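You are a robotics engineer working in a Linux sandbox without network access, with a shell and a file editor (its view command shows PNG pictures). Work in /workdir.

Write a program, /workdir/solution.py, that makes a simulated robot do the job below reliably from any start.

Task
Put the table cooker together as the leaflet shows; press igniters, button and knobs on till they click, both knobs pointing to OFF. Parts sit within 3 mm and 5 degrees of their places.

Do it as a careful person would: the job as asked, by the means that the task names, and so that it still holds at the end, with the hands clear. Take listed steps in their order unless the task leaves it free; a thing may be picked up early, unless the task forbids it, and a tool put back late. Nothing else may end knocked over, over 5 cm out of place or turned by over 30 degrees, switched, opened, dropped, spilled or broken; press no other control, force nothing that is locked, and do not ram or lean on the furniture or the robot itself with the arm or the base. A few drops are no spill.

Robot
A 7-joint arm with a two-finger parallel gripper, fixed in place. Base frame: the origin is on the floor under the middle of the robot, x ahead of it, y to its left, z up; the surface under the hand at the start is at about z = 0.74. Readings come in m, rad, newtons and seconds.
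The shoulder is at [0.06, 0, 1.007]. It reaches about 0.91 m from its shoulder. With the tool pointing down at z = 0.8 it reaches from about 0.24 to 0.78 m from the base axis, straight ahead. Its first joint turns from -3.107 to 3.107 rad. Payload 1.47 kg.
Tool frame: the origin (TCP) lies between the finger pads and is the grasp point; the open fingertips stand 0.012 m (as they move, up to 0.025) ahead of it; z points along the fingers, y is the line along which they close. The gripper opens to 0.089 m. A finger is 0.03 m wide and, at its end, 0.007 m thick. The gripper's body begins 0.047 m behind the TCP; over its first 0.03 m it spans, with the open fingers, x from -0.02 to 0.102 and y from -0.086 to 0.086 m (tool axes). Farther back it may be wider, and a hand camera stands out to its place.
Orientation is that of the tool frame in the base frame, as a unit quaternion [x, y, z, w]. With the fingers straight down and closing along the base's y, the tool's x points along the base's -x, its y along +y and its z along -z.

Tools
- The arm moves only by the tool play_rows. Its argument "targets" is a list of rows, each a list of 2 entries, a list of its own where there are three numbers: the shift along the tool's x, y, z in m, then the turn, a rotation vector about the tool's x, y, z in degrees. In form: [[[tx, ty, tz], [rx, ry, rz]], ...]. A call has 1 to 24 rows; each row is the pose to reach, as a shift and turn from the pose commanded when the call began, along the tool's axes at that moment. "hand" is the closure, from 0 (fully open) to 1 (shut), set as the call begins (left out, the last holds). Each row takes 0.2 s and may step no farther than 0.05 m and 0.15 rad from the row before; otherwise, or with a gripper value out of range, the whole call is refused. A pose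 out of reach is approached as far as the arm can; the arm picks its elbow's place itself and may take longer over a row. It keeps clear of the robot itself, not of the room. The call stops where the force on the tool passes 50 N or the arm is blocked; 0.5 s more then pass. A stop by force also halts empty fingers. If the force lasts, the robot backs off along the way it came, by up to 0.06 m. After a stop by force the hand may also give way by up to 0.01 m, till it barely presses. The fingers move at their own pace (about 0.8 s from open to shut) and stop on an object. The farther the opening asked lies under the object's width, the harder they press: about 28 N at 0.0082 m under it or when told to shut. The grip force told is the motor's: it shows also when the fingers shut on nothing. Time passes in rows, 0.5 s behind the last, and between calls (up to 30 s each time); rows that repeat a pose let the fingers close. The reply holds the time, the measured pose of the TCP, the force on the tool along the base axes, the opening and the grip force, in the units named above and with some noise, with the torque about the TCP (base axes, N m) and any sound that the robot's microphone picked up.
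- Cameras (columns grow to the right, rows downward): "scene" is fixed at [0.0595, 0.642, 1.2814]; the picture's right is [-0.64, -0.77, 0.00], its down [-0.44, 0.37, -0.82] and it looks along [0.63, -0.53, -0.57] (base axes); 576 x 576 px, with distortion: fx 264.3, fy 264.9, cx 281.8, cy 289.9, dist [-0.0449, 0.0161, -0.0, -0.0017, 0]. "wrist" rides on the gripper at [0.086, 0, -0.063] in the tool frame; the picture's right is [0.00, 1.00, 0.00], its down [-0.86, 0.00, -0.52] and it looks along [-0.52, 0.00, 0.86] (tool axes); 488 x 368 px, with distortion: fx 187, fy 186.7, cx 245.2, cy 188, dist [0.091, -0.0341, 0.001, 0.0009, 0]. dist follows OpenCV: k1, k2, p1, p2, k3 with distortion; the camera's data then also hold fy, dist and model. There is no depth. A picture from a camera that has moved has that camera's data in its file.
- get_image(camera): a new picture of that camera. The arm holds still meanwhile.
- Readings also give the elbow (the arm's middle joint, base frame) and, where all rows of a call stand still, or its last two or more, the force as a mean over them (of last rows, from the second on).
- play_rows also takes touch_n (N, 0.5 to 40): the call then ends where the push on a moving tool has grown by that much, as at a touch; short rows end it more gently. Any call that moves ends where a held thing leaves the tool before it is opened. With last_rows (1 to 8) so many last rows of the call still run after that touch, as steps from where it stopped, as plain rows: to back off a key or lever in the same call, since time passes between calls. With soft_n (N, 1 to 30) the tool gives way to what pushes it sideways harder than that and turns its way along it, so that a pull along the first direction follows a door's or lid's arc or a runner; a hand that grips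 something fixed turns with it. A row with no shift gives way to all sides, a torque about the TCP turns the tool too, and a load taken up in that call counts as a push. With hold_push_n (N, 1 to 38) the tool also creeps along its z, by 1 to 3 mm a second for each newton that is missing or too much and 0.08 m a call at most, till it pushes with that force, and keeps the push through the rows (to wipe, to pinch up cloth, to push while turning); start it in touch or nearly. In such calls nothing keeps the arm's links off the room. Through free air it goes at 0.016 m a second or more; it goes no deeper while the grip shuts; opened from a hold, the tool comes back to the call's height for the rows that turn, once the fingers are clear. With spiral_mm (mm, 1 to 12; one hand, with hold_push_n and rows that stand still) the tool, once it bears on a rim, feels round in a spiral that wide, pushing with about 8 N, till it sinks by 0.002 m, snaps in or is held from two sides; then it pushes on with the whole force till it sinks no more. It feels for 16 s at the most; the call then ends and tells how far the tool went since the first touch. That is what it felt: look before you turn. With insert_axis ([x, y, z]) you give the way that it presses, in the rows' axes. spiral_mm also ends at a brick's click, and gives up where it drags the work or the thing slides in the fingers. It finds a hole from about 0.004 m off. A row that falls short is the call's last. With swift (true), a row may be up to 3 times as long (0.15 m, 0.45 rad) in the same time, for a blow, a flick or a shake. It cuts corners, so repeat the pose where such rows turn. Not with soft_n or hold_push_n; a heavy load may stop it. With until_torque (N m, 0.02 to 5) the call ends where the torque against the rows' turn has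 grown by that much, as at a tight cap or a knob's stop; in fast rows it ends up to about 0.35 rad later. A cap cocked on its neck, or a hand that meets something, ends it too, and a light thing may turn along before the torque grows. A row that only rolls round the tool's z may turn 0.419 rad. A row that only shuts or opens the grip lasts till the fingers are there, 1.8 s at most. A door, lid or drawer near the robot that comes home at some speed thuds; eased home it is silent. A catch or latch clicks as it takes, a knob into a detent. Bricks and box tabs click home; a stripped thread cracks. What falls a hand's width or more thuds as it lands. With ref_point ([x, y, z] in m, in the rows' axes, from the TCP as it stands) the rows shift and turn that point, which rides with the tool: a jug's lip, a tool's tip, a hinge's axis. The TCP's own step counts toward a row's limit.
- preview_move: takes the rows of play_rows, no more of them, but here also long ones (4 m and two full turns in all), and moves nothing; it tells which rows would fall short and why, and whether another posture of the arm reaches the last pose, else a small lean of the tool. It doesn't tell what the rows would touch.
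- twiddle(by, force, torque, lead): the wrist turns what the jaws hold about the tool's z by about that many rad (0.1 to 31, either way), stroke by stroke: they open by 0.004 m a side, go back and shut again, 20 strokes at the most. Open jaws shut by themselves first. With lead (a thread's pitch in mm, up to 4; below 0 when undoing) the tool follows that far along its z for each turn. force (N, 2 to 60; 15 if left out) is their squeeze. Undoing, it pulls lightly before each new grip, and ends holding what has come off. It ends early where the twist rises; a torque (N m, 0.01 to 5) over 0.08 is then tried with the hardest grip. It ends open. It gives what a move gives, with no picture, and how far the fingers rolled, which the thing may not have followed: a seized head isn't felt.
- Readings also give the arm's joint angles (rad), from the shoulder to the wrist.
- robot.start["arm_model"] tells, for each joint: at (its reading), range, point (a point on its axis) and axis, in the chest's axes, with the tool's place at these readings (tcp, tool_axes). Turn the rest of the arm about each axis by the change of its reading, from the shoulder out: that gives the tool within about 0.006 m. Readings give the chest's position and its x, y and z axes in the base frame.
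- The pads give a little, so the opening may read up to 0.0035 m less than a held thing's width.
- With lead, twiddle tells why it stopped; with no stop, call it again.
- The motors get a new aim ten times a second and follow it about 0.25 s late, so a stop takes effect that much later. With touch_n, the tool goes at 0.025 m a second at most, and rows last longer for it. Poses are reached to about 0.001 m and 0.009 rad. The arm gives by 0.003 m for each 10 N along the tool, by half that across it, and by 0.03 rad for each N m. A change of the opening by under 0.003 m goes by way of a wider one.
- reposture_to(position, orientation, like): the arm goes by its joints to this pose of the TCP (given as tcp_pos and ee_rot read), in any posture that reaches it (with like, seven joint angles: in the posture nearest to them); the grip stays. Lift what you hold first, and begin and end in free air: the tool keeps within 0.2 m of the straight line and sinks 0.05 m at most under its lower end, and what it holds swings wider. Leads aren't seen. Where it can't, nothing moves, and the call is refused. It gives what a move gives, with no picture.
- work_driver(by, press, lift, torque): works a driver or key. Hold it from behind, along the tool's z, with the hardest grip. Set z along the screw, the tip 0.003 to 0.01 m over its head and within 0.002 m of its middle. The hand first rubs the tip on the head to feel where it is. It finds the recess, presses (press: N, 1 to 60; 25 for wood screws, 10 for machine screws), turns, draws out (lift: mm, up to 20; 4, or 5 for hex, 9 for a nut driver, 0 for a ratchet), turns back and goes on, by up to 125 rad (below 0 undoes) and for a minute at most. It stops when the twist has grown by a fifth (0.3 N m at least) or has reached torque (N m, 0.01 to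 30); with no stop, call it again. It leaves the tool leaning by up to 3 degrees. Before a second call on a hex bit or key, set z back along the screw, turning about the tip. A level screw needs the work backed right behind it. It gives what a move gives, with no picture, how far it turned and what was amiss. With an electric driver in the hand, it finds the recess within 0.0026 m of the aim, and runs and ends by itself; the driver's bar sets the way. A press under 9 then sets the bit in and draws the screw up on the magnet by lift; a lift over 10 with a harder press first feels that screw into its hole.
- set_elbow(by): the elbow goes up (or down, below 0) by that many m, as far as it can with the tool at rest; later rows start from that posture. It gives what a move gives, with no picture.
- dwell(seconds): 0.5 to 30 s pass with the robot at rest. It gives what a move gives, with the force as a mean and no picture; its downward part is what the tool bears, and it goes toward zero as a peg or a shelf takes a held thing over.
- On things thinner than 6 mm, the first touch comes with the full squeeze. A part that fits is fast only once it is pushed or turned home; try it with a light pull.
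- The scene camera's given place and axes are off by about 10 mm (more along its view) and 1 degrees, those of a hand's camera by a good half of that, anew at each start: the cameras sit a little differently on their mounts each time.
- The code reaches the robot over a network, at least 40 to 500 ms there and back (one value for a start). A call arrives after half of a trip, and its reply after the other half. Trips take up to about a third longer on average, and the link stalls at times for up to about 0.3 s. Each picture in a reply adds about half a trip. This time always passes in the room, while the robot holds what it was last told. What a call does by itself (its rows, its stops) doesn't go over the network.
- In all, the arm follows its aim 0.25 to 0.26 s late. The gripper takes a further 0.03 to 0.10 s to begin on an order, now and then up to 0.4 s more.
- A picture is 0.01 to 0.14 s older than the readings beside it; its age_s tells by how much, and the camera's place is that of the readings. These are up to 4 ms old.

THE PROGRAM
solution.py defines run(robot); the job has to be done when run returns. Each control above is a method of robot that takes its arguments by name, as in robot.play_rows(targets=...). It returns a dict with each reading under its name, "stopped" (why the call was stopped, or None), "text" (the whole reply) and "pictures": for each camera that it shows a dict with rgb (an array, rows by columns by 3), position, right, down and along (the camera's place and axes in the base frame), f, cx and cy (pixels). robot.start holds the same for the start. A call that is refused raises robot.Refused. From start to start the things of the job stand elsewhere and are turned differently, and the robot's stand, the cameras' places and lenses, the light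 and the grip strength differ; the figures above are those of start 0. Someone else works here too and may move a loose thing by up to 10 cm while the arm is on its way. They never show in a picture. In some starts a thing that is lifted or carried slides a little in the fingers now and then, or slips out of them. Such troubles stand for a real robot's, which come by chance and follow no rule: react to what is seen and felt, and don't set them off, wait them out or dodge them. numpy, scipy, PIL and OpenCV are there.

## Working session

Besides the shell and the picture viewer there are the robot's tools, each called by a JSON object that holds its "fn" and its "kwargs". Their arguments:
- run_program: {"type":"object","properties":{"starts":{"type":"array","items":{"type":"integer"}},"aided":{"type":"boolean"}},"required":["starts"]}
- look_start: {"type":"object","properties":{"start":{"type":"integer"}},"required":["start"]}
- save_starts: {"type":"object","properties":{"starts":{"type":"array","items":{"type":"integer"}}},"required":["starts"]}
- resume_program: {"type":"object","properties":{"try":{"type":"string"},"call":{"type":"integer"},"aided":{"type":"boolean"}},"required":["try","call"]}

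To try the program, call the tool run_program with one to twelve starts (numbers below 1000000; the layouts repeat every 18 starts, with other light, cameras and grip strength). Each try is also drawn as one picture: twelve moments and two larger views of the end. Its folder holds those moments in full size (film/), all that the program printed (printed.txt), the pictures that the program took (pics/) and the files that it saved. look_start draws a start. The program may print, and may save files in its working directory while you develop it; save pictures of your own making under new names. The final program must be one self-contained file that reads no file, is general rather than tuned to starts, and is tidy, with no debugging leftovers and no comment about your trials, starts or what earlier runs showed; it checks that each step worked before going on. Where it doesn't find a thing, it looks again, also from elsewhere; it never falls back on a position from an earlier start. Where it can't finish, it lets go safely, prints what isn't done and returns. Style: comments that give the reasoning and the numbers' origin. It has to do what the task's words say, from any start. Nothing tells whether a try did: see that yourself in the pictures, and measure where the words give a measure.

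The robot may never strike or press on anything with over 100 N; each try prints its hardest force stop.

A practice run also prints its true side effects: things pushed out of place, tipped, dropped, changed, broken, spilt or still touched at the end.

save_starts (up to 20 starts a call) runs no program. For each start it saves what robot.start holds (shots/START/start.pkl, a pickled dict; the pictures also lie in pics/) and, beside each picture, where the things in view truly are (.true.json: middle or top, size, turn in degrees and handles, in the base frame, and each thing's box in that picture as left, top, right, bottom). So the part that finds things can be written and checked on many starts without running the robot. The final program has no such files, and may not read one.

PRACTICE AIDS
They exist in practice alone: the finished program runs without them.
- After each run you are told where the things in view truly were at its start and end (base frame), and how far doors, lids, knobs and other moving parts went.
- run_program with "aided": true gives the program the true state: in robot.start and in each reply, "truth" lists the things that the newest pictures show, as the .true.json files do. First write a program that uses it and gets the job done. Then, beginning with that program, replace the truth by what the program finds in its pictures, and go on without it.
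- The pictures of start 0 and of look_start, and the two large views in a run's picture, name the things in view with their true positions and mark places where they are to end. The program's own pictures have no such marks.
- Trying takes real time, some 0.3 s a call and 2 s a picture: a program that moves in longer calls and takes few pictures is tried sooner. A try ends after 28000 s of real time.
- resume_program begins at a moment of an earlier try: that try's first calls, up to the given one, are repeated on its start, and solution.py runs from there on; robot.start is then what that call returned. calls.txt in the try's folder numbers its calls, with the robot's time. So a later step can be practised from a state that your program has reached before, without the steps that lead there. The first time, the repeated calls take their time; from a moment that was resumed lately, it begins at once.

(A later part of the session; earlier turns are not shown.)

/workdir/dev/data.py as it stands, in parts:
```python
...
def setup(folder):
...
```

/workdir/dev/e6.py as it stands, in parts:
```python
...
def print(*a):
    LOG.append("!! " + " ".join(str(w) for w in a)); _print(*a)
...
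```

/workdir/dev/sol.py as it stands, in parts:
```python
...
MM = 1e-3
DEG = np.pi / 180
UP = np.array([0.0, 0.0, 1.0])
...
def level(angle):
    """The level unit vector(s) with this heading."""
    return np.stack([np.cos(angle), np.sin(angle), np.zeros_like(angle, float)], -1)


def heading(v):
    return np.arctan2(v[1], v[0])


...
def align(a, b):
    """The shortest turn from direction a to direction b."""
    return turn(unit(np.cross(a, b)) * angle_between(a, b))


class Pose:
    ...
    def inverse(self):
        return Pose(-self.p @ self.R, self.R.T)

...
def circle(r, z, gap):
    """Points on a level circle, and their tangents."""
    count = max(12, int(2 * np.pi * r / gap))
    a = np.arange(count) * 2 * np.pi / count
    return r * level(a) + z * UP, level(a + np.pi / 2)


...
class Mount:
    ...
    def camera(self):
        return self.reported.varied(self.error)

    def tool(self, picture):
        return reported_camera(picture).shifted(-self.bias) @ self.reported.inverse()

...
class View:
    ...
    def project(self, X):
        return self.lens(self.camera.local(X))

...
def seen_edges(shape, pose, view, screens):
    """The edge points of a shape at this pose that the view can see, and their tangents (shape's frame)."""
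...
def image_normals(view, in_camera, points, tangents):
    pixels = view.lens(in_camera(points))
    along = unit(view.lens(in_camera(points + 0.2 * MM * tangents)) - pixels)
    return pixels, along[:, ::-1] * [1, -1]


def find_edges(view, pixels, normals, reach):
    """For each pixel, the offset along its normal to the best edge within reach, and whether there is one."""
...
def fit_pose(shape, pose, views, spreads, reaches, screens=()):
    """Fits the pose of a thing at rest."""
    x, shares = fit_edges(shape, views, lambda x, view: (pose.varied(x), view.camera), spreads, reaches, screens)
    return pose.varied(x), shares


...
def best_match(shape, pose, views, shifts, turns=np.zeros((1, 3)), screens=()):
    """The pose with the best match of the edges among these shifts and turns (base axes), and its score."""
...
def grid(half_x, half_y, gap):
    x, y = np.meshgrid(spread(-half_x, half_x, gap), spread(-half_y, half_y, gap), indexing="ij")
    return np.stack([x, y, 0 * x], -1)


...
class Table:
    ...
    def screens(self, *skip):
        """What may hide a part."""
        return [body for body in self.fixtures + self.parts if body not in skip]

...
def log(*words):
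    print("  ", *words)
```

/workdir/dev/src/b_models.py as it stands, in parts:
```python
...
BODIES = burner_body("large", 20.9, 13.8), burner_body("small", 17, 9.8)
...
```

{"fn": "run_program", "kwargs": {"starts": [151,152,153,154,156,157,158,168,173]}}

```text
start 151: the program ran to its end; ended at 656 s after 380 calls; force stops 0; side effects: none; picture: runs/029_start151/film.png
truly, at the start (base frame, m): table cooker middle [0.368, 0.416, 0.774], turned -45.0 degrees; drip ring middle [0.11, 0.746, 0.754], turned -174.0 degrees; large burner body middle [0.149, 0.341, 0.753], turned 153.0 degrees; large flame crown middle [0.219, 0.621, 0.754], turned -151.0 degrees; large flame cap middle [0.117, 0.523, 0.754], turned 135.0 degrees; pan support middle [-0.02, 0.597, 0.765], turned 35.0 degrees; drip ring middle [0.745, 0.159, 0.754], turned 146.0 degrees; small burner body middle [0.721, 0.38, 0.753], turned 55.0 degrees; small flame crown middle [0.343, 0.204, 0.746], turned -125.0 degrees; small flame cap middle [0.482, 0.195, 0.754], turned 46.0 degrees; pan support middle [0.581, 0.053, 0.769], turned 67.0 degrees; igniter middle [0.099, 0.412, 0.75], turned -87.0 degrees; gas knob middle [0.065, 0.44, 0.755], turned 32.0 degrees; igniter middle [0.239, 0.301, 0.75], turned -61.0 degrees; gas knob middle [0.558, 0.296, 0.759], turned 172.0 degrees; spark button middle [0.3, 0.244, 0.747], turned 166.0 degrees
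truly, at the end (base frame, m): table cooker middle [0.368, 0.416, 0.774], turned -45.0 degrees; drip ring middle [0.319, 0.487, 0.795], turned -114.0 degrees; large burner body middle [0.318, 0.487, 0.799], turned 138.0 degrees; large flame crown middle [0.318, 0.486, 0.814], turned -165.0 degrees; large flame cap middle [0.319, 0.486, 0.82], turned 105.0 degrees; pan support middle [0.44, 0.368, 0.813], turned -45.0 degrees; drip ring middle [0.439, 0.368, 0.795], turned 117.0 degrees; small burner body middle [0.439, 0.367, 0.799], turned 70.0 degrees; small flame crown middle [0.44, 0.367, 0.814], turned -110.0 degrees; small flame cap middle [0.439, 0.367, 0.82], turned 62.0 degrees; pan support middle [0.319, 0.487, 0.813], turned 135.0 degrees; igniter middle [0.419, 0.347, 0.797], turned -86.0 degrees; gas knob middle [0.245, 0.413, 0.811], turned -45.0 degrees; gas knob middle [0.365, 0.293, 0.811], turned -45.0 degrees; spark button middle [0.305, 0.353, 0.808], turned 167.0 degrees; table cooker leaflet middle [0.563, 0.626, 0.873], turned -42.0 degrees
The cooker is assembled.
calls 380 time 655.5 1310 cpu 194

start 152: the program ran to its end; ended at 776 s after 402 calls; force stops 0; side effects: none; picture: runs/029_start152/film.png
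truly, at the start (base frame, m): table cooker middle [0.455, 0.134, 0.774], turned -90.0 degrees; drip ring middle [0.54, 0.499, 0.754], turned -90.0 degrees; large burner body middle [0.701, 0.423, 0.753], turned -53.0 degrees; large flame crown middle [0.503, 0.364, 0.754], turned -90.0 degrees; large flame cap middle [0.584, 0.349, 0.754], turned 88.0 degrees; pan support middle [0.336, 0.587, 0.765], turned -9.0 degrees; drip ring middle [0.588, -0.238, 0.754], turned -144.0 degrees; small burner body middle [0.534, -0.083, 0.761], turned 33.0 degrees; small flame crown middle [0.29, 0.097, 0.746], turned -152.0 degrees; small flame cap middle [0.258, -0.204, 0.747], turned -159.0 degrees; pan support middle [0.397, -0.319, 0.765], turned 95.0 degrees; igniter middle [0.291, 0.183, 0.75], turned 55.0 degrees; gas knob middle [0.297, 0.239, 0.751], turned 114.0 degrees; igniter middle [0.261, -0.139, 0.75], turned -160.0 degrees; gas knob middle [0.355, -0.107, 0.759], turned 145.0 degrees; spark button middle [0.601, -0.109, 0.755], turned 113.0 degrees
truly, at the end (base frame, m): table cooker middle [0.455, 0.134, 0.774], turned -90.0 degrees; drip ring middle [0.47, 0.22, 0.795], turned -105.0 degrees; large burner body middle [0.47, 0.219, 0.799], turned -97.0 degrees; large flame crown middle [0.471, 0.219, 0.814], turned -105.0 degrees; large flame cap middle [0.471, 0.219, 0.82], turned 87.0 degrees; pan support middle [0.471, 0.219, 0.813], turned -90.0 degrees; drip ring middle [0.469, 0.049, 0.795], turned -116.0 degrees; small flame crown middle [0.47, 0.049, 0.814], turned -166.0 degrees; small flame cap middle [0.469, 0.049, 0.82], turned -158.0 degrees; pan support middle [0.469, 0.048, 0.813], turned 180.0 degrees; gas knob middle [0.366, 0.219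, 0.811], turned -90.0 degrees; gas knob middle [0.366, 0.049, 0.811], turned -90.0 degrees; spark button middle [0.366, 0.134, 0.808], turned 156.0 degrees; table cooker leaflet middle [0.742, 0.127, 0.873], turned -88.0 degrees; yellow prep board middle [0.445, -0.181, 0.747], turned -90.0 degrees
The cooker is assembled.
calls 402 time 776.3 1359 cpu 187

start 153: the program ran to its end; ended at 734 s after 365 calls; force stops 0; side effects: none; picture: runs/029_start153/film.png
truly, at the start (base frame, m): table cooker middle [0.505, 0.134, 0.774], turned -90.0 degrees; drip ring middle [0.599, 0.586, 0.753], turned -76.0 degrees; large burner body middle [0.546, 0.418, 0.761], turned 153.0 degrees; large flame crown middle [0.374, 0.4, 0.754], turned 9.0 degrees; large flame cap middle [0.452, 0.391, 0.754], turned 179.0 degrees; pan support middle [0.434, 0.54, 0.769], turned -10.0 degrees; drip ring middle [0.582, -0.246, 0.754], turned -87.0 degrees; small burner body middle [0.619, -0.132, 0.761], turned 110.0 degrees; small flame crown middle [0.711, -0.145, 0.746], turned -74.0 degrees; small flame cap middle [0.484, -0.181, 0.754], turned 174.0 degrees; pan support middle [0.354, -0.303, 0.765], turned -162.0 degrees; gas knob middle [0.333, 0.225, 0.751], turned -39.0 degrees; igniter middle [0.348, -0.188, 0.758], turned -97.0 degrees; gas knob middle [0.554, -0.118, 0.759], turned 59.0 degrees; spark button middle [0.623, -0.316, 0.755], turned -76.0 degrees; yellow prep board middle [0.485, -0.202, 0.747], turned -87.0 degrees
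truly, at the end (base frame, m): table cooker middle [0.505, 0.134, 0.774], turned -90.0 degrees; drip ring middle [0.521, 0.219, 0.795], turned -152.0 degrees; large burner body middle [0.52, 0.22, 0.799], turned 137.0 degrees; large flame crown middle [0.521, 0.22, 0.814], turned -6.0 degrees; large flame cap middle [0.521, 0.219, 0.82], turned 164.0 degrees; pan support middle [0.521, 0.22, 0.813], turned -90.0 degrees; drip ring middle [0.519, 0.049, 0.795], turned -56.0 degrees; small burner body middle [0.519, 0.049, 0.799], turned 125.0 degrees; small flame crown middle [0.52, 0.05, 0.814], turned -59.0 degrees; small flame cap middle [0.52, 0.049, 0.82], turned -157.0 degrees; pan support middle [0.52, 0.05, 0.813], turned -90.0 degrees; igniter middle [0.491, 0.219, 0.797], turned 59.0 degrees; gas knob middle [0.416, 0.219, 0.811], turned -90.0 degrees; gas knob middle [0.416, 0.049, 0.811], turned -91.0 degrees; spark button middle [0.416, 0.134, 0.808], turned -32.0 degrees; table cooker leaflet middle [0.796, 0.164, 0.873], turned -89.0 degrees
The cooker is assembled.
calls 365 time 733.4 1332 cpu 198

start 154: the program ran to its end; ended at 812 s after 419 calls; force stops 0; side effects: none; picture: runs/029_start154/film.png
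truly, at the start (base frame, m): table cooker middle [0.455, 0.034, 0.774], turned -90.0 degrees; drip ring middle [0.591, 0.484, 0.753], turned 3.0 degrees; large burner body middle [0.447, 0.42, 0.761], turned 3.0 degrees; large flame crown middle [0.679, 0.363, 0.746], turned -98.0 degrees; large flame cap middle [0.287, 0.14, 0.746], turned -2.0 degrees; pan support middle [0.298, 0.427, 0.765], turned 109.0 degrees; drip ring middle [0.606, -0.354, 0.754], turned 89.0 degrees; small burner body middle [0.671, -0.247, 0.753], turned 13.0 degrees; small flame crown middle [0.284, -0.053, 0.746], turned 156.0 degrees; small flame cap middle [0.417, -0.196, 0.754], turned -90.0 degrees; pan support middle [0.383, -0.375, 0.769], turned -21.0 degrees; gas knob middle [0.254, 0.222, 0.751], turned -64.0 degrees; igniter middle [0.238, -0.229, 0.75], turned 148.0 degrees; gas knob middle [0.528, -0.248, 0.759], turned -66.0 degrees; spark button middle [0.325, -0.193, 0.755], turned -123.0 degrees; yellow prep board middle [0.445, -0.281, 0.747], turned -90.0 degrees
truly, at the end (base frame, m): table cooker middle [0.455, 0.034, 0.774], turned -90.0 degrees; drip ring middle [0.47, -0.051, 0.795], turned -18.0 degrees; large burner body middle [0.47, 0.12, 0.799], turned -30.0 degrees; large flame crown middle [0.47, 0.12, 0.814], turned -84.0 degrees; large flame cap middle [0.47, 0.119, 0.82], turned -2.0 degrees; pan support middle [0.471, 0.119, 0.813], turned 90.0 degrees; drip ring middle [0.47, 0.119, 0.795], turned 135.0 degrees; small burner body middle [0.47, -0.051, 0.799], turned 27.0 degrees; small flame crown middle [0.471, -0.05, 0.814], turned 170.0 degrees; small flame cap middle [0.471, -0.05, 0.82], turned -59.0 degrees; pan support middle [0.469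, -0.051, 0.813], turned 0.0 degrees; igniter middle [0.441, 0.119, 0.797], turned -85.0 degrees; gas knob middle [0.366, 0.119, 0.811], turned -90.0 degrees; igniter middle [0.441, -0.051, 0.797], turned -167.0 degrees; gas knob middle [0.366, -0.051, 0.811], turned -90.0 degrees; spark button middle [0.366, 0.034, 0.808], turned -93.0 degrees
left drip ring: it slipped out of the fingers
left drip ring: it has slid in the fingers
The cooker is assembled.
calls 419 time 812.3 1420 cpu 221

start 156: the program ran to its end; ended at 870 s after 412 calls; force stops 0; side effects: none; picture: runs/029_start156/film.png
truly, at the start (base frame, m): table cooker middle [0.505, 0.134, 0.774], turned -90.0 degrees; drip ring middle [0.621, 0.585, 0.754], turned 154.0 degrees; large burner body middle [0.729, 0.442, 0.753], turned -178.0 degrees; large flame crown middle [0.502, 0.543, 0.754], turned -87.0 degrees; large flame cap middle [0.467, 0.364, 0.754], turned -90.0 degrees; pan support middle [0.379, 0.496, 0.769], turned 14.0 degrees; drip ring middle [0.574, -0.318, 0.753], turned 167.0 degrees; small burner body middle [0.607, -0.07, 0.761], turned -90.0 degrees; small flame crown middle [0.317, -0.183, 0.753], turned 111.0 degrees; small flame cap middle [0.404, -0.179, 0.754], turned -57.0 degrees; pan support middle [0.4, -0.316, 0.765], turned -23.0 degrees; igniter middle [0.605, 0.43, 0.758], turned -3.0 degrees; gas knob middle [0.344, 0.366, 0.759], turned -108.0 degrees; igniter middle [0.315, 0.098, 0.75], turned 118.0 degrees; gas knob middle [0.761, -0.134, 0.751], turned -42.0 degrees; spark button middle [0.347, 0.204, 0.747], turned -120.0 degrees
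truly, at the end (base frame, m): table cooker middle [0.505, 0.134, 0.774], turned -90.0 degrees; drip ring middle [0.519, 0.218, 0.795], turned 138.0 degrees; large burner body middle [0.519, 0.219, 0.799], turned 151.0 degrees; large flame crown middle [0.519, 0.219, 0.814], turned -104.0 degrees; large flame cap middle [0.519, 0.219, 0.82], turned -99.0 degrees; pan support middle [0.52, 0.219, 0.813], turned 0.0 degrees; drip ring middle [0.521, 0.049, 0.795], turned -148.0 degrees; small burner body middle [0.519, 0.05, 0.799], turned -45.0 degrees; small flame crown middle [0.518, 0.05, 0.814], turned 111.0 degrees; small flame cap middle [0.518, 0.05, 0.82], turned -26.0 degrees; pan support middle [0.521, 0.049, 0.813], turned 0.0 degrees; gas knob middle [0.416, 0.219, 0.811], turned -90.0 degrees; gas knob middle [0.416, 0.049, 0.811], turned -90.0 degrees; spark button middle [0.416, 0.134, 0.808], turned -91.0 degrees; table cooker leaflet middle [0.792, 0.133, 0.873], turned -88.0 degrees; yellow prep board middle [0.495, -0.181, 0.747], turned -90.0 degrees
left gas knob: the fingers closed to 0 mm instead of 11 mm
The cooker is assembled.
calls 412 time 869.7 1416 cpu 171

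start 157: the program ran to its end; ended at 939 s after 483 calls; force stops 0; side effects: none; picture: runs/029_start157/film.png
truly, at the start (base frame, m): table cooker middle [0.505, 0.234, 0.774], turned -90.0 degrees; drip ring middle [0.644, 0.639, 0.754], turned -51.0 degrees; large burner body middle [0.659, 0.499, 0.761], turned 154.0 degrees; large flame crown middle [0.553, 0.464, 0.754], turned -90.0 degrees; large flame cap middle [0.467, 0.464, 0.754], turned -90.0 degrees; pan support middle [0.387, 0.632, 0.769], turned 151.0 degrees; drip ring middle [0.661, -0.2, 0.752], turned -131.0 degrees; small burner body middle [0.632, -0.078, 0.761], turned -89.0 degrees; small flame crown middle [0.76, -0.056, 0.746], turned -140.0 degrees; small flame cap middle [0.325, 0.078, 0.746], turned -37.0 degrees; pan support middle [0.427, -0.153, 0.769], turned -94.0 degrees; gas knob middle [0.308, 0.358, 0.751], turned -179.0 degrees; igniter middle [0.314, -0.19, 0.75], turned 178.0 degrees; gas knob middle [0.348, 0.188, 0.751], turned 66.0 degrees; spark button middle [0.328, 0.238, 0.747], turned -74.0 degrees; yellow prep board middle [0.495, -0.081, 0.747], turned -90.0 degrees
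truly, at the end (base frame, m): table cooker middle [0.505, 0.234, 0.774], turned -90.0 degrees; drip ring middle [0.52, 0.32, 0.795], turned -48.0 degrees; large burner body middle [0.519, 0.319, 0.799], turned 99.0 degrees; large flame crown middle [0.519, 0.318, 0.814], turned -136.0 degrees; large flame cap middle [0.519, 0.318, 0.82], turned -143.0 degrees; pan support middle [0.52, 0.32, 0.813], turned 90.0 degrees; drip ring middle [0.52, 0.149, 0.795], turned -86.0 degrees; small burner body middle [0.52, 0.149, 0.799], turned -59.0 degrees; small flame crown middle [0.52, 0.15, 0.814], turned -35.0 degrees; small flame cap middle [0.519, 0.149, 0.82], turned 23.0 degrees; pan support middle [0.52, 0.149, 0.813], turned -90.0 degrees; gas knob middle [0.416, 0.319, 0.811], turned -90.0 degrees; gas knob middle [0.416, 0.149, 0.811], turned -90.0 degrees; spark button middle [0.416, 0.234, 0.808], turned -74.0 degrees; table cooker leaflet middle [0.802, 0.223, 0.873], turned -88.0 degrees; yellow prep board middle [0.495, -0.081, 0.747], turned -90.0 degrees
large burner body: it slipped out of the fingers
large flame crown: it slipped out of the fingers
small flame crown: there is no clear way for the arm
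large flame cap: the fingers closed to 0 mm instead of 58 mm
large flame cap: it slipped out of the fingers
The cooker is assembled.
calls 483 time 939.2 1631 cpu 301

start 158: the program ran to its end; ended at 2489 s after 933 calls; force stops 0; side effects: none; picture: runs/029_start158/film.png
truly, at the start (base frame, m): table cooker middle [0.455, 0.134, 0.774], turned -90.0 degrees; drip ring middle [0.54, 0.499, 0.754], turned -90.0 degrees; large burner body middle [0.683, 0.392, 0.753], turned -27.0 degrees; large flame crown middle [0.663, 0.516, 0.746], turned 71.0 degrees; large flame cap middle [0.49, 0.363, 0.754], turned -25.0 degrees; pan support middle [0.31, 0.582, 0.765], turned -153.0 degrees; drip ring middle [0.62, -0.28, 0.753], turned 95.0 degrees; small burner body middle [0.689, -0.171, 0.753], turned -105.0 degrees; small flame crown middle [0.369, -0.173, 0.754], turned 36.0 degrees; small flame cap middle [0.57, -0.122, 0.754], turned 28.0 degrees; pan support middle [0.392, -0.297, 0.769], turned -83.0 degrees; igniter middle [0.28, 0.11, 0.75], turned 112.0 degrees; gas knob middle [0.571, 0.39, 0.759], turned 64.0 degrees; igniter middle [0.258, -0.193, 0.75], turned 143.0 degrees; gas knob middle [0.275, -0.041, 0.756], turned -12.0 degrees; spark button middle [0.325, -0.089, 0.755], turned 14.0 degrees
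truly, at the end (base frame, m): table cooker middle [0.455, 0.134, 0.774], turned -90.0 degrees; drip ring middle [0.47, 0.22, 0.795], turned -105.0 degrees; large burner body middle [0.47, 0.219, 0.799], turned -27.0 degrees; large flame crown middle [0.663, 0.516, 0.746], turned 71.0 degrees; large flame cap middle [0.49, 0.363, 0.754], turned -25.0 degrees; pan support middle [0.31, 0.582, 0.765], turned -153.0 degrees; drip ring middle [0.469, 0.05, 0.795], turned 126.0 degrees; small burner body middle [0.375, 0.394, 0.761], turned -121.0 degrees; small flame crown middle [0.369, -0.173, 0.754], turned 36.0 degrees; small flame cap middle [0.57, -0.122, 0.754], turned 28.0 degrees; pan support middle [0.392, -0.297, 0.769], turned -83.0 degrees; igniter middle [0.441, 0.219, 0.797], turned 82.0 degrees; gas knob middle [0.571, 0.39, 0.759], turned 64.0 degrees; igniter middle [0.441, 0.049, 0.797], turned 160.0 degrees; gas knob middle [0.275, -0.041, 0.756], turned -12.0 degrees; spark button middle [0.325, -0.089, 0.755], turned 14.0 degrees
small burner body: it slipped out of the fingers
No loose small burner body is known; looking over the table again.
No loose small burner body is known; looking over the table again.
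small burner body: it didn't go into its place
No loose small burner body is known; looking over the table again.
No loose small burner body is known; looking over the table again.
small burner body: the small burner body was no longer where it had been seen
No loose small burner body is known; looking over the table again.
small burner body: the small burner body was no longer where it had been seen
small burner body: it didn't go into its place
No loose small burner body is known; looking over the table again.
small burner body: it didn't go into its place
No loose small burner body is known; looking over the table again.
No loose small burner body is known; looking over the table again.
small burner body: the fingers closed to 0 mm instead of 34 mm
No loose small burner body is known; looking over the table again.
small burner body: it didn't go into its place
No loose small burner body is known; looking over the table again.
No loose small burner body is known; looking over the table again.
small burner body: it slipped out of the fingers
Stopping: 10 attempts at the small burner body have failed
Not done: small burner body, large flame crown, small flame crown, large flame cap, small flame cap, left pan support, right pan support, left gas knob, right gas knob, spark button.
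calls 933 time 2488.9 5311 cpu 2434

start 168: the program ran to its end; ended at 1002 s after 494 calls; force stops 0; side effects: none; picture: runs/029_start168/film.png
truly, at the start (base frame, m): table cooker middle [0.455, -0.166, 0.774], turned -90.0 degrees; drip ring middle [0.54, 0.199, 0.754], turned -90.0 degrees; large burner body middle [0.579, 0.038, 0.761], turned -87.0 degrees; large flame crown middle [0.72, 0.194, 0.746], turned -51.0 degrees; large flame cap middle [0.263, 0.069, 0.752], turned -162.0 degrees; pan support middle [0.354, 0.24, 0.769], turned 10.0 degrees; drip ring middle [0.531, -0.571, 0.754], turned 113.0 degrees; small burner body middle [0.751, -0.406, 0.753], turned -150.0 degrees; small flame crown middle [0.286, -0.27, 0.746], turned -98.0 degrees; small flame cap middle [0.272, -0.191, 0.746], turned 53.0 degrees; pan support middle [0.36, -0.531, 0.769], turned -78.0 degrees; igniter middle [0.507, 0.292, 0.745], turned -175.0 degrees; gas knob middle [0.405, 0.098, 0.759], turned -45.0 degrees; gas knob middle [0.469, -0.375, 0.759], turned 151.0 degrees; spark button middle [0.409, -0.407, 0.755], turned 109.0 degrees; green prep board middle [0.445, 0.149, 0.747], turned -90.0 degrees
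truly, at the end (base frame, m): table cooker middle [0.455, -0.166, 0.774], turned -90.0 degrees; drip ring middle [0.47, -0.081, 0.795], turned -105.0 degrees; large burner body middle [0.47, -0.081, 0.799], turned -102.0 degrees; large flame crown middle [0.47, -0.081, 0.814], turned -81.0 degrees; large flame cap middle [0.471, -0.081, 0.82], turned -178.0 degrees; pan support middle [0.47, -0.08, 0.813], turned 0.0 degrees; drip ring middle [0.47, -0.25, 0.795], turned 115.0 degrees; small flame crown middle [0.469, -0.251, 0.814], turned -113.0 degrees; small flame cap middle [0.469, -0.251, 0.82], turned 67.0 degrees; pan support middle [0.47, -0.252, 0.813], turned 0.0 degrees; igniter middle [0.441, -0.251, 0.797], turned -68.0 degrees; gas knob middle [0.366, -0.081, 0.811], turned -90.0 degrees; gas knob middle [0.366, -0.251, 0.811], turned -90.0 degrees; spark button middle [0.366, -0.166, 0.808], turned 125.0 degrees; yellow prep board middle [0.445, -0.481, 0.747], turned -90.0 degrees; table cooker leaflet middle [0.751, -0.142, 0.873], turned -88.0 degrees
left drip ring: it slipped out of the fingers
right drip ring: it slipped out of the fingers
large flame cap: there is no clear way for the arm
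The cooker is assembled.
calls 493 time 1001.6 1744 cpu 287

start 173: the program ran to its end; ended at 802 s after 425 calls; force stops 0; side effects: none; picture: runs/029_start173/film.png
truly, at the start (base frame, m): table cooker middle [0.505, 0.234, 0.774], turned -90.0 degrees; drip ring middle [0.626, 0.605, 0.754], turned 124.0 degrees; large burner body middle [0.648, 0.482, 0.761], turned -106.0 degrees; large flame crown middle [0.553, 0.464, 0.754], turned -90.0 degrees; large flame cap middle [0.467, 0.464, 0.754], turned -90.0 degrees; pan support middle [0.401, 0.7, 0.765], turned 162.0 degrees; drip ring middle [0.675, -0.166, 0.754], turned -26.0 degrees; small burner body middle [0.598, -0.041, 0.761], turned 13.0 degrees; small flame crown middle [0.329, 0.196, 0.746], turned -167.0 degrees; small flame cap middle [0.54, -0.034, 0.754], turned 97.0 degrees; pan support middle [0.441, -0.15, 0.769], turned 177.0 degrees; igniter middle [0.525, 0.69, 0.745], turned -5.0 degrees; gas knob middle [0.322, 0.357, 0.751], turned -78.0 degrees; igniter middle [0.637, -0.068, 0.758], turned -95.0 degrees; gas knob middle [0.333, -0.188, 0.759], turned -120.0 degrees; spark button middle [0.343, 0.275, 0.747], turned 118.0 degrees
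truly, at the end (base frame, m): table cooker middle [0.505, 0.234, 0.774], turned -90.0 degrees; drip ring middle [0.519, 0.319, 0.795], turned 139.0 degrees; large burner body middle [0.52, 0.32, 0.799], turned -121.0 degrees; large flame crown middle [0.52, 0.32, 0.814], turned -105.0 degrees; large flame cap middle [0.52, 0.32, 0.82], turned -105.0 degrees; pan support middle [0.52, 0.32, 0.813], turned 90.0 degrees; drip ring middle [0.52, 0.149, 0.795], turned 4.0 degrees; small burner body middle [0.52, 0.149, 0.799], turned 28.0 degrees; small flame crown middle [0.52, 0.149, 0.814], turned 178.0 degrees; small flame cap middle [0.519, 0.149, 0.82], turned 111.0 degrees; pan support middle [0.519, 0.149, 0.813], turned -180.0 degrees; gas knob middle [0.416, 0.319, 0.811], turned -90.0 degrees; igniter middle [0.491, 0.319, 0.797], turned -95.0 degrees; gas knob middle [0.416, 0.149, 0.811], turned -90.0 degrees; spark button middle [0.416, 0.234, 0.808], turned 147.0 degrees; table cooker leaflet middle [0.795, 0.21, 0.873], turned -92.0 degrees
The cooker is assembled.
calls 425 time 801.5 1413 cpu 217
```

```bash
cd /workdir/runs; grep -n -A60 'small burner body direct' 029_start158/log.txt | head -70 | grep -v "review\|seated" | cut -c1-220
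```

```text
44:[154 p36 t323] small burner body direct R 0.71 tilt 0 lean 0 0 roll -0.0 0.1 [0.47  0.049 0.786]
45-[156 p37 t331] hover [ 0.3 -0.3 -0. ] 0 0.57 0.66 2
46-[162 p37 t339] grip 34.2 34.0 [-0.1 -0.4  0.1] [0.6, -0.1, -0.6]
47-[165 p37 t343] stop: stopped in row 7: the held thing left the tool; the commanded pose is now the measured one
48-!! small burner body: it slipped out of the fingers
49-[165 p37 t343] lost at [0.554 0.004 0.825] 0.0
50-[172 p40 t354] fallen [([0.668, -0.118, 0.757], 90, -63, np.float64(0.57))]
51-[179 p43 t397] cooker [-0.1  0.1  0. ] 0.92
54-[186 p46 t408] fallen [([0.665, -0.114, 0.757], 90, 117, np.float64(0.55))]
55-[186 p46 t408] small burner body halt R 0.68 tilt 90 lean 0 53 roll 2.5 0.0 [0.371 0.398 0.758]
56-[188 p47 t428] hover [-0.1  0.1  0. ] 90 0.55 0.57 3
57-[192 p47 t435] grip 26.7 27.0 [-0.5 -0.3 -0.5] [0.2, 0.8, 0.0]
58-[198 p48 t450] in hand [0.28 0.1 ] [1.8 0.1 0.7] [0.1 0.  0.1] 1.9
59-[201 p48 t457] set down -0.4 0.0015
60-[211 p51 t472] fallen []
61-!! No loose small burner body is known; looking over the table again.
62-[237 p63 t546] fallen []
63-[246 p66 t572] fallen []
64-[253 p69 t595] fallen []
65-[260 p72 t620] fallen []
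66-!! No loose small burner body is known; looking over the table again.
67:[278 p81 t652] small burner body direct R 0.54 tilt 0 lean 0 0 roll 0.1 0.1 [0.47  0.049 0.786]
68-[280 p82 t686] hover [-0. -0. -0.] 0 0.52 0.39 2
69-[284 p82 t693] grip 34.1 34.0 [ 0.3 -0.3  0. ] [-0.3, -0.5, -0.2]
70-[288 p83 t698] in hand [0.28 0.2 ] [ 0.2  0.2 -0. ] [-0.1 -1.2 -0. ] 0.3
71-[288 p83 t698] cooker [-0.2 -0.1  0. ] 0.89
72-[293 p83 t704] over [-0.3 -0.1  0.4] [ 0.2 -0.3 -0.3]
73-[294 p83 t705] touch 16.1 drop 0.0 False
74-[295 p83 t722] spiral [ 1.2  0.9 15.9] False None
75-[298 p84 t726] in hand [0.25 0.2 ] [0.8 0.2 0.2] [ 0.  -0.2  0. ] 0.8
76-[298 p84 t726] cooker [-0.2 -0.5  0. ] 0.83
77-[303 p84 t731] over [ 0.8 -0.2  0.7] [-0.1 -0.2  0.1]
78-[304 p84 t733] touch 16.2 drop 0.0 False
79-[305 p84 t750] spiral [ 2.6  0.5 15.9] False None
80-[308 p85 t754] in hand [0.29 0.22] [0.5 0.1 0.4] [-0.1 -1.1 -0. ] 0.6
81-[308 p85 t754] cooker [ 0.1 -0.3  0. ] 0.91
82-[310 p85 t757] over [-0.2 -0.1 -0.2] [0.2 0.  0. ]
83-[311 p85 t758] touch 15.9 drop 0.0 False
84-[312 p85 t776] spiral [ 2.   0.3 15.7] False None
85-!! small burner body: it didn't go into its place
86-[315 p85 t788] set down -0.1 0.0
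87-[324 p88 t802] cooker [-0.3 -0.2  0. ] 0.89
90-[330 p91 t814] fallen [([0.477, -0.167, 0.761], 0, -28, np.float64(0.31))]
91-[338 p94 t835] fallen []
92-!! No loose small burner body is known; looking over the table again.
93-[364 p106 t906] fallen []
94-[365 p106 t918] untwist [-0.5 -0.6  0.6  2.4  0.4  1.3 -0.4]
95-[366 p106 t920] untwisted [ 0.3 -0.5  0.   2.4  0.   1.2  0. ]
96-[375 p109 t937] fallen []
97-[383 p112 t964] fallen []
98-[389 p115 t984] fallen [([0.476, -0.167, 0.761], 0, -55, np.float64(0.29))]
99-[396 p118 t1003] fallen []
100-!! No loose small burner body is known; looking over the table again.
101-[423 p130 t1072] fallen [([0.574, 0.126, 0.757], 90, 178, np.float64(0.35))]
102-[423 p130 t1072] small burner body halt R 0.6 tilt 90 lean 10 10 roll 0.3 0.0 [0.486 0.525 0.765]
103-!! small burner body: the small burner body was no longer where it had been seen
104-[439 p137 t1130] fallen []
105-[442 p138 t1145] untwist [-2.   0.7  2.5  2.4 -0.4  1.3  0.4]
106-[443 p138 t1150] untwisted [ 0.3 -0.5  0.   2.4  0.   1.2  0. ]
107-[447 p140 t1156] fallen [([0.476, -0.167, 0.761], 0, -27, np.float64(0.32))]
108-!! No loose small burner body is known; looking over the table again.
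109-[475 p152 t1238] fallen [([0.24, -0.035, 0.757], 87, -179, np.float64(0.37))]
110-[482 p155 t1262] fallen [([0.476, -0.167, 0.761], 0, -19, np.float64(0.34))]
111-[482 p155 t1262] small burner body halt R 0.26 tilt 87 lean 10 7 roll -0.2 0.0 [0.325 0.426 0.765]
112-!! small burner body: the small burner body was no longer where it had been seen
113:[492 p159 t1296] small burner body direct R 0.5 tilt 0 lean 0 0 roll 0.1 0.1 [0.47  0.049 0.786]
```

```bash
cd /workdir/dev; export OMP_NUM_THREADS=1 OPENBLAS_NUM_THREADS=1; cat > /tmp/c1.py <<'EOF'
from data import *
d,mount,W,table,T=setup('/workdir/runs/029_start158')
ims=[]
for i,p in [(36,(0.689,-0.171,0.753)),(43,(0.666,-0.116,0.757)),(44,(0.666,-0.116,0.757)),(45,(0.666,-0.116,0.757)),(46,(0.666,-0.116,0.757)),(47,None),(48,(0.371,0.398,0.76)),(49,(0.371,0.398,0.76)),(50,(0.371,0.398,0.76)),(81,(0.371,0.398,0.76)),(82,None),(88,(0.477,-0.167,0.761))]:
    v=W[i]; p=np.array(p) if p else v.tool(0.02*UP)
    c=v.project(p).round().astype(int); h=40
    big=np.pad(v.rgb,((h,h),(h,h),(0,0)))
    ims.append(cv2.resize(big[c[1]:c[1]+2*h,c[0]:c[0]+2*h],None,fx=5,fy=5,interpolation=cv2.INTER_CUBIC))
cv2.imwrite('/tmp/o.png',np.vstack([np.hstack(ims[i:i+4]) for i in (0,4,8)])[...,::-1])
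EOF
PYTHONPATH=.:$PYTHONPATH python3 /tmp/c1.py
```

```text
(no output)
```

View /tmp/o.png

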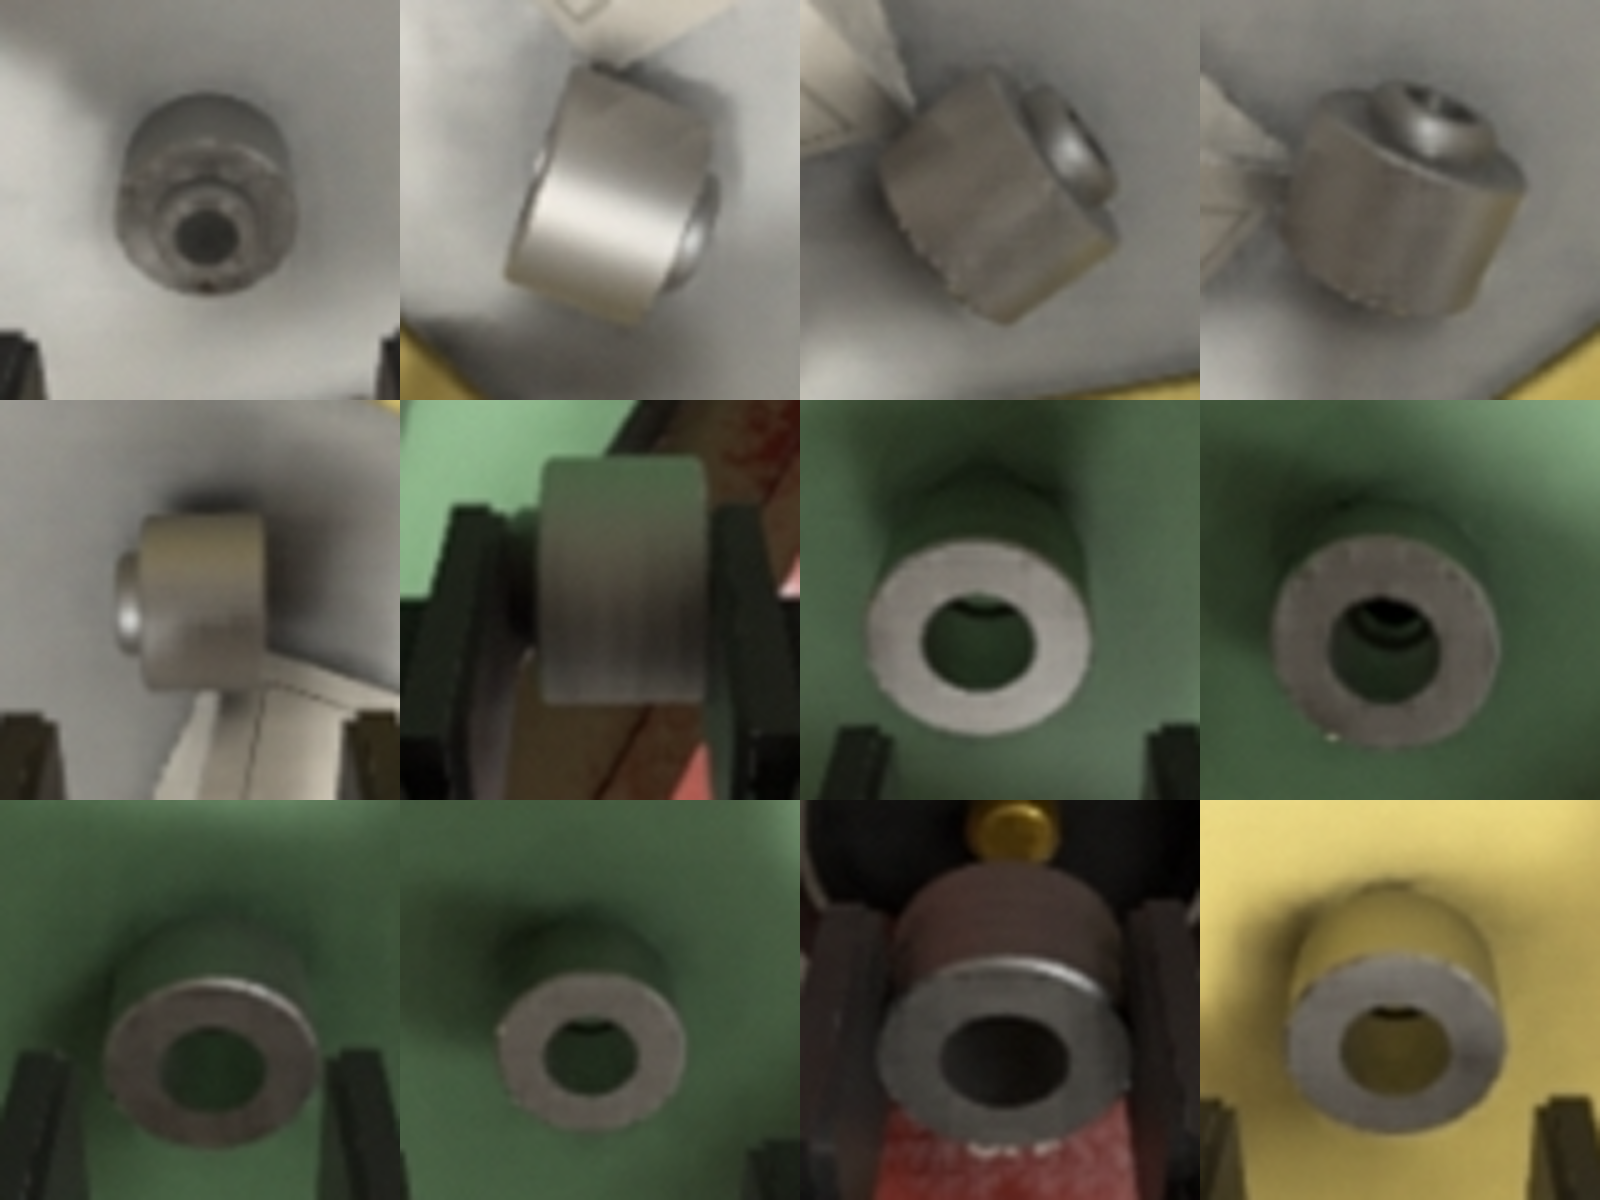

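```bash
cd /workdir/dev; export OMP_NUM_THREADS=1 OPENBLAS_NUM_THREADS=1; cp -r src src_bak8; cat > /tmp/c2.py <<'EOF'
from data import *
d,mount,W,table,T=setup('/workdir/runs/029_start158')
kind=BODIES[1]; screens=table.screens(); ims=[]
def lying(mid,head):
    R=align(UP,level(head*DEG)); return Pose(np.array(mid)-R[:,2]*0.01075,R)
for idx in ([43,44,45],[46,43,44],[37,38,39]):
  views=[W[i] for i in idx]
  for head in (117,-63):
    pose=lying((0.6662,-0.1164,0.757),head)
    pose=best_match(kind.shape,pose,views,grid(4*MM,4*MM,MM))[0]
    pose,shares=fit_pose(kind.shape,pose,views,[0.004,0.004,0.0002,0.002,0.002,0.1],(3,2,1.5,1),screens)
    n=[len(seen_edges(kind.shape,pose,v,screens)[0]) for v in views]
    print(idx,head,pose(0.01075*UP).round(4),round(heading(pose.axis)/DEG),shares[:,0].round(2),n,np.mean(n*(shares[:,0]-0.3)).round(1))
    if idx[0]==43:
      for v in views+[W[46]]:
        c=v.project(pose(0.011*UP)).round().astype(int); h=36; K=6
        im=cv2.resize(v.rgb[c[1]-h:c[1]+h,c[0]-h:c[0]+h],None,fx=K,fy=K,interpolation=cv2.INTER_CUBIC)
        pts,tan,_=seen_edges(kind.shape,pose,v,screens); px,nn=image_normals(v,v.camera.inverse()@pose,pts,tan); off,good=find_edges(v,px,nn,1.0)
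        for q,g in zip((px-c+h+.5)*K-.5,good&(abs(off)<mount.slack)): cv2.circle(im,tuple(q.round().astype(int)),2,(0,255,0) if g else (255,0,0),-1)
        ims.append(im)
cv2.imwrite('/tmp/o.png',np.vstack([np.hstack(ims[i:i+4]) for i in (0,4)])[...,::-1])
EOF
PYTHONPATH=.:$PYTHONPATH python3 /tmp/c2.py
```

```text
[43, 44, 45] 117 [ 0.6663 -0.1159  0.757 ] 117 [0.61 0.66 0.59] [99, 54, 59] 22.6
[43, 44, 45] -63 [ 0.6662 -0.1156  0.7569] -62 [0.58 0.61 0.58] [58, 99, 109] 25.9
[46, 43, 44] 117 [ 0.6663 -0.1158  0.7569] 116 [0.56 0.64 0.6 ] [60, 99, 56] 22.3
[46, 43, 44] -63 [ 0.6662 -0.1154  0.7569] -64 [0.65 0.57 0.58] [61, 58, 99] 21.7
[37, 38, 39] 117 [ 0.6663 -0.1151  0.7569] 117 [0.52 0.45 0.45] [130, 51, 60] 15.3
[37, 38, 39] -63 [ 0.6662 -0.1151  0.7569] -63 [0.73 0.75 0.42] [82, 26, 96] 19.3
```

View /tmp/o.png

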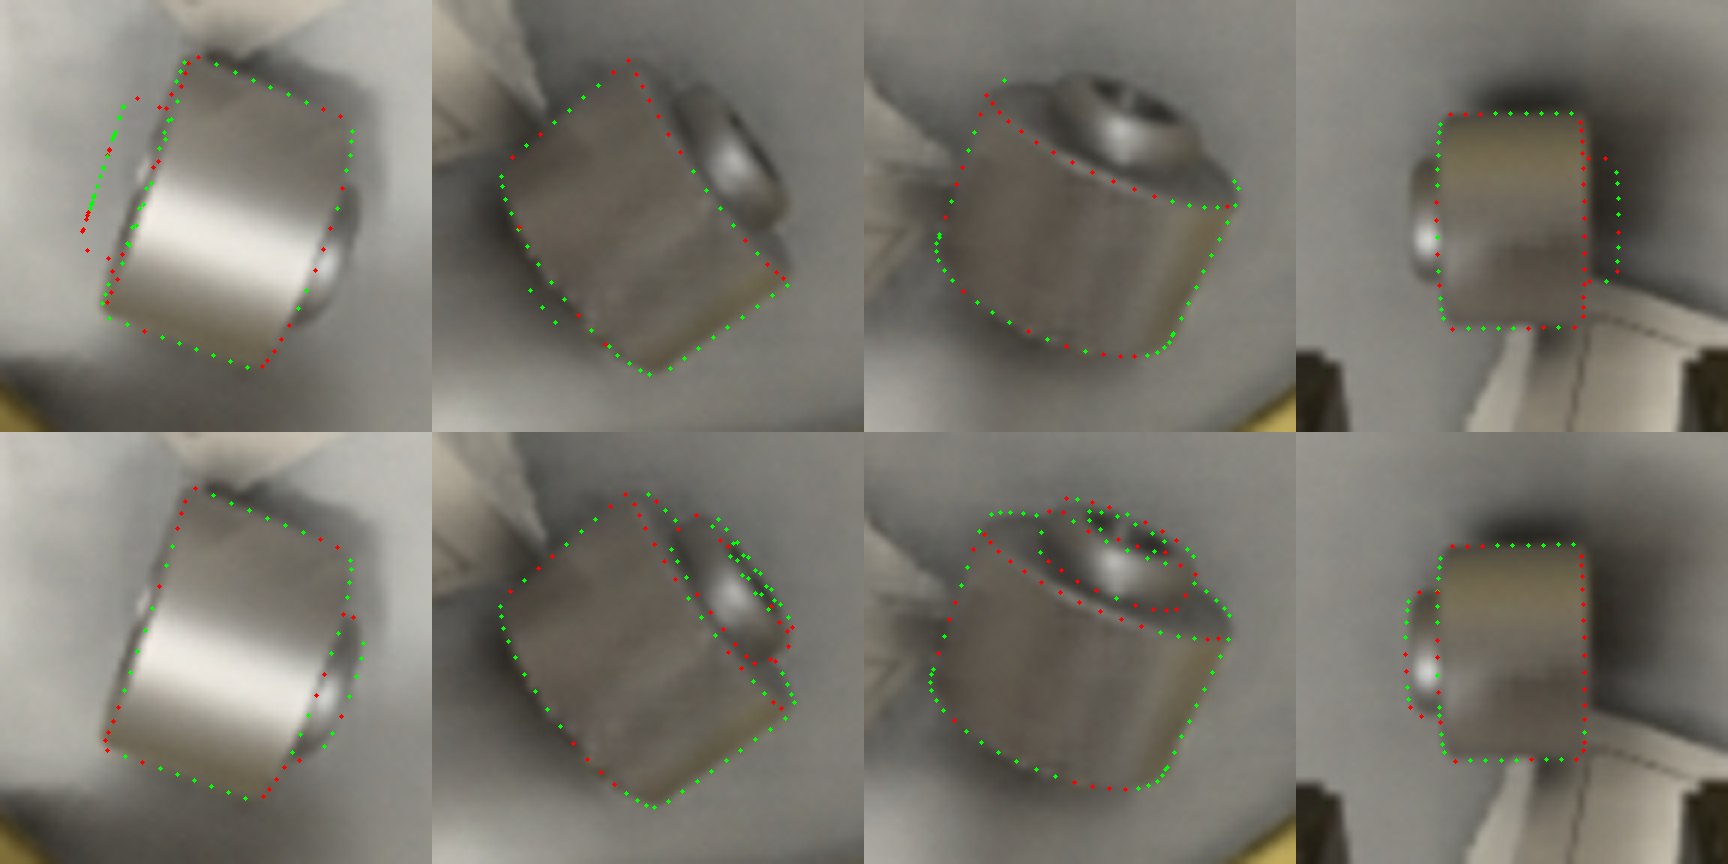

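```bash
cd /workdir/runs; cat > /tmp/c3.py <<'EOF'
import glob,re,collections
C=collections.Counter(); runs=0
for f in sorted(glob.glob('/workdir/runs/0[12]*/log.txt')):
    if int(f[14:17])<16: continue
    L=open(f).read().split('\n'); g=0; runs+=1
    for i,l in enumerate(L):
        g+=' grip ' in l
        if 'slipped out' in l:
            nx=[x for x in L[i+1:i+6] if 'lost at' in x or 'fallen' in x]
            m=re.search(r'fallen \[\((\[.*?\]), (\d+)',' '.join(nx)); z=re.search(r'lost at \[(.*?)\]',' '.join(nx))
            print(f[14:26],l[3:].split(':')[0],'grip#',g,'lost z',z and z[1].split()[2],'->',m and (m[1],m[2])); C[' '.join(l.split(':')[0].split()[-1:])]+=1
print(runs,C)
EOF
python3 /tmp/c3.py
```

```text
016_start50/ small flame crown grip# 8 lost z 0.836 -> None
018_start55/ right pan support grip# 20 lost z 0.856 -> ('[0.468, -0.083, 0.82]', '2')
018_start62/ left pan support grip# 33 lost z 0.837 -> ('[0.508, 0.195, 0.829]', '9')
018_start62/ left pan support grip# 35 lost z 0.866 -> ('[0.587, -0.056, 0.793]', '25')
018_start63/ small burner body grip# 11 lost z 0.818 -> ('[0.532, 0.032, 0.81]', '38')
018_start63/ large flame cap grip# 18 lost z 0.841 -> ('[0.521, 0.218, 0.821]', '5')
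019_start73/ large flame crown grip# 7 lost z 0.795 -> ('[0.67, 0.392, 0.746]', '0')
019_start74/ small burner body grip# 6 lost z 0.769 -> ('[0.378, -0.08, 0.761]', '0')
019_start74/ large flame crown grip# 8 lost z 0.795 -> ('[0.721, 0.375, 0.745]', '0')
019_start75/ right drip ring grip# 4 lost z 0.804 -> ('[0.686, 0.178, 0.754]', '0')
019_start80/ small flame crown grip# 8 lost z 0.798 -> ('[0.29, 0.09, 0.746]', '0')
019_start81/ right pan support grip# 12 lost z 0.803 -> ('[0.356, -0.32, 0.764]', '5')
019_start82/ left pan support grip# 11 lost z 0.8 -> ('[0.303, 0.433, 0.765]', '5')
026_start128 right drip ring grip# 4 lost z 0.804 -> ('[0.596, -0.214, 0.755]', '1')
026_start128 right pan support grip# 14 lost z 0.863 -> ('[0.518, -0.152, 0.768]', '0')
027_start135 large burner body grip# 5 lost z 0.762 -> ('[0.546, 0.418, 0.761]', '0')
027_start136 large burner body grip# 5 lost z 0.768 -> ('[0.446, 0.42, 0.761]', '0')
027_start139 right drip ring grip# 4 lost z 0.776 -> ('[0.661, -0.198, 0.752]', '8')
027_start139 large burner body grip# 6 lost z 0.809 -> ('[0.655, 0.507, 0.761]', '0')
028_start144 right pan support grip# 12 lost z 0.759 -> ('[0.497, -0.278, 0.764]', '5')
028_start145 large flame crown grip# 7 lost z 0.793 -> ('[0.671, 0.391, 0.746]', '0')
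029_start154 left drip ring grip# 3 lost z 0.796 -> ('[0.595, 0.485, 0.753]', '8')
029_start157 large burner body grip# 5 lost z 0.842 -> ('[0.619, 0.434, 0.761]', '1')
029_start157 large flame crown grip# 8 lost z 0.808 -> ('[0.555, 0.465, 0.754]', '0')
029_start157 large flame cap grip# 12 lost z 0.846 -> ('[0.464, 0.424, 0.775]', '124')
029_start158 small burner body grip# 6 lost z 0.825 -> ('[0.668, -0.118, 0.757]', '90')
029_start158 small burner body grip# 13 lost z None -> None
029_start168 left drip ring grip# 5 lost z 0.766 -> ('[0.538, 0.2, 0.754]', '0')
029_start168 right drip ring grip# 7 lost z 0.84 -> ('[0.509, -0.449, 0.754]', '0')
66 Counter({'body': 8, 'support': 7, 'crown': 6, 'ring': 6, 'cap': 2})
```

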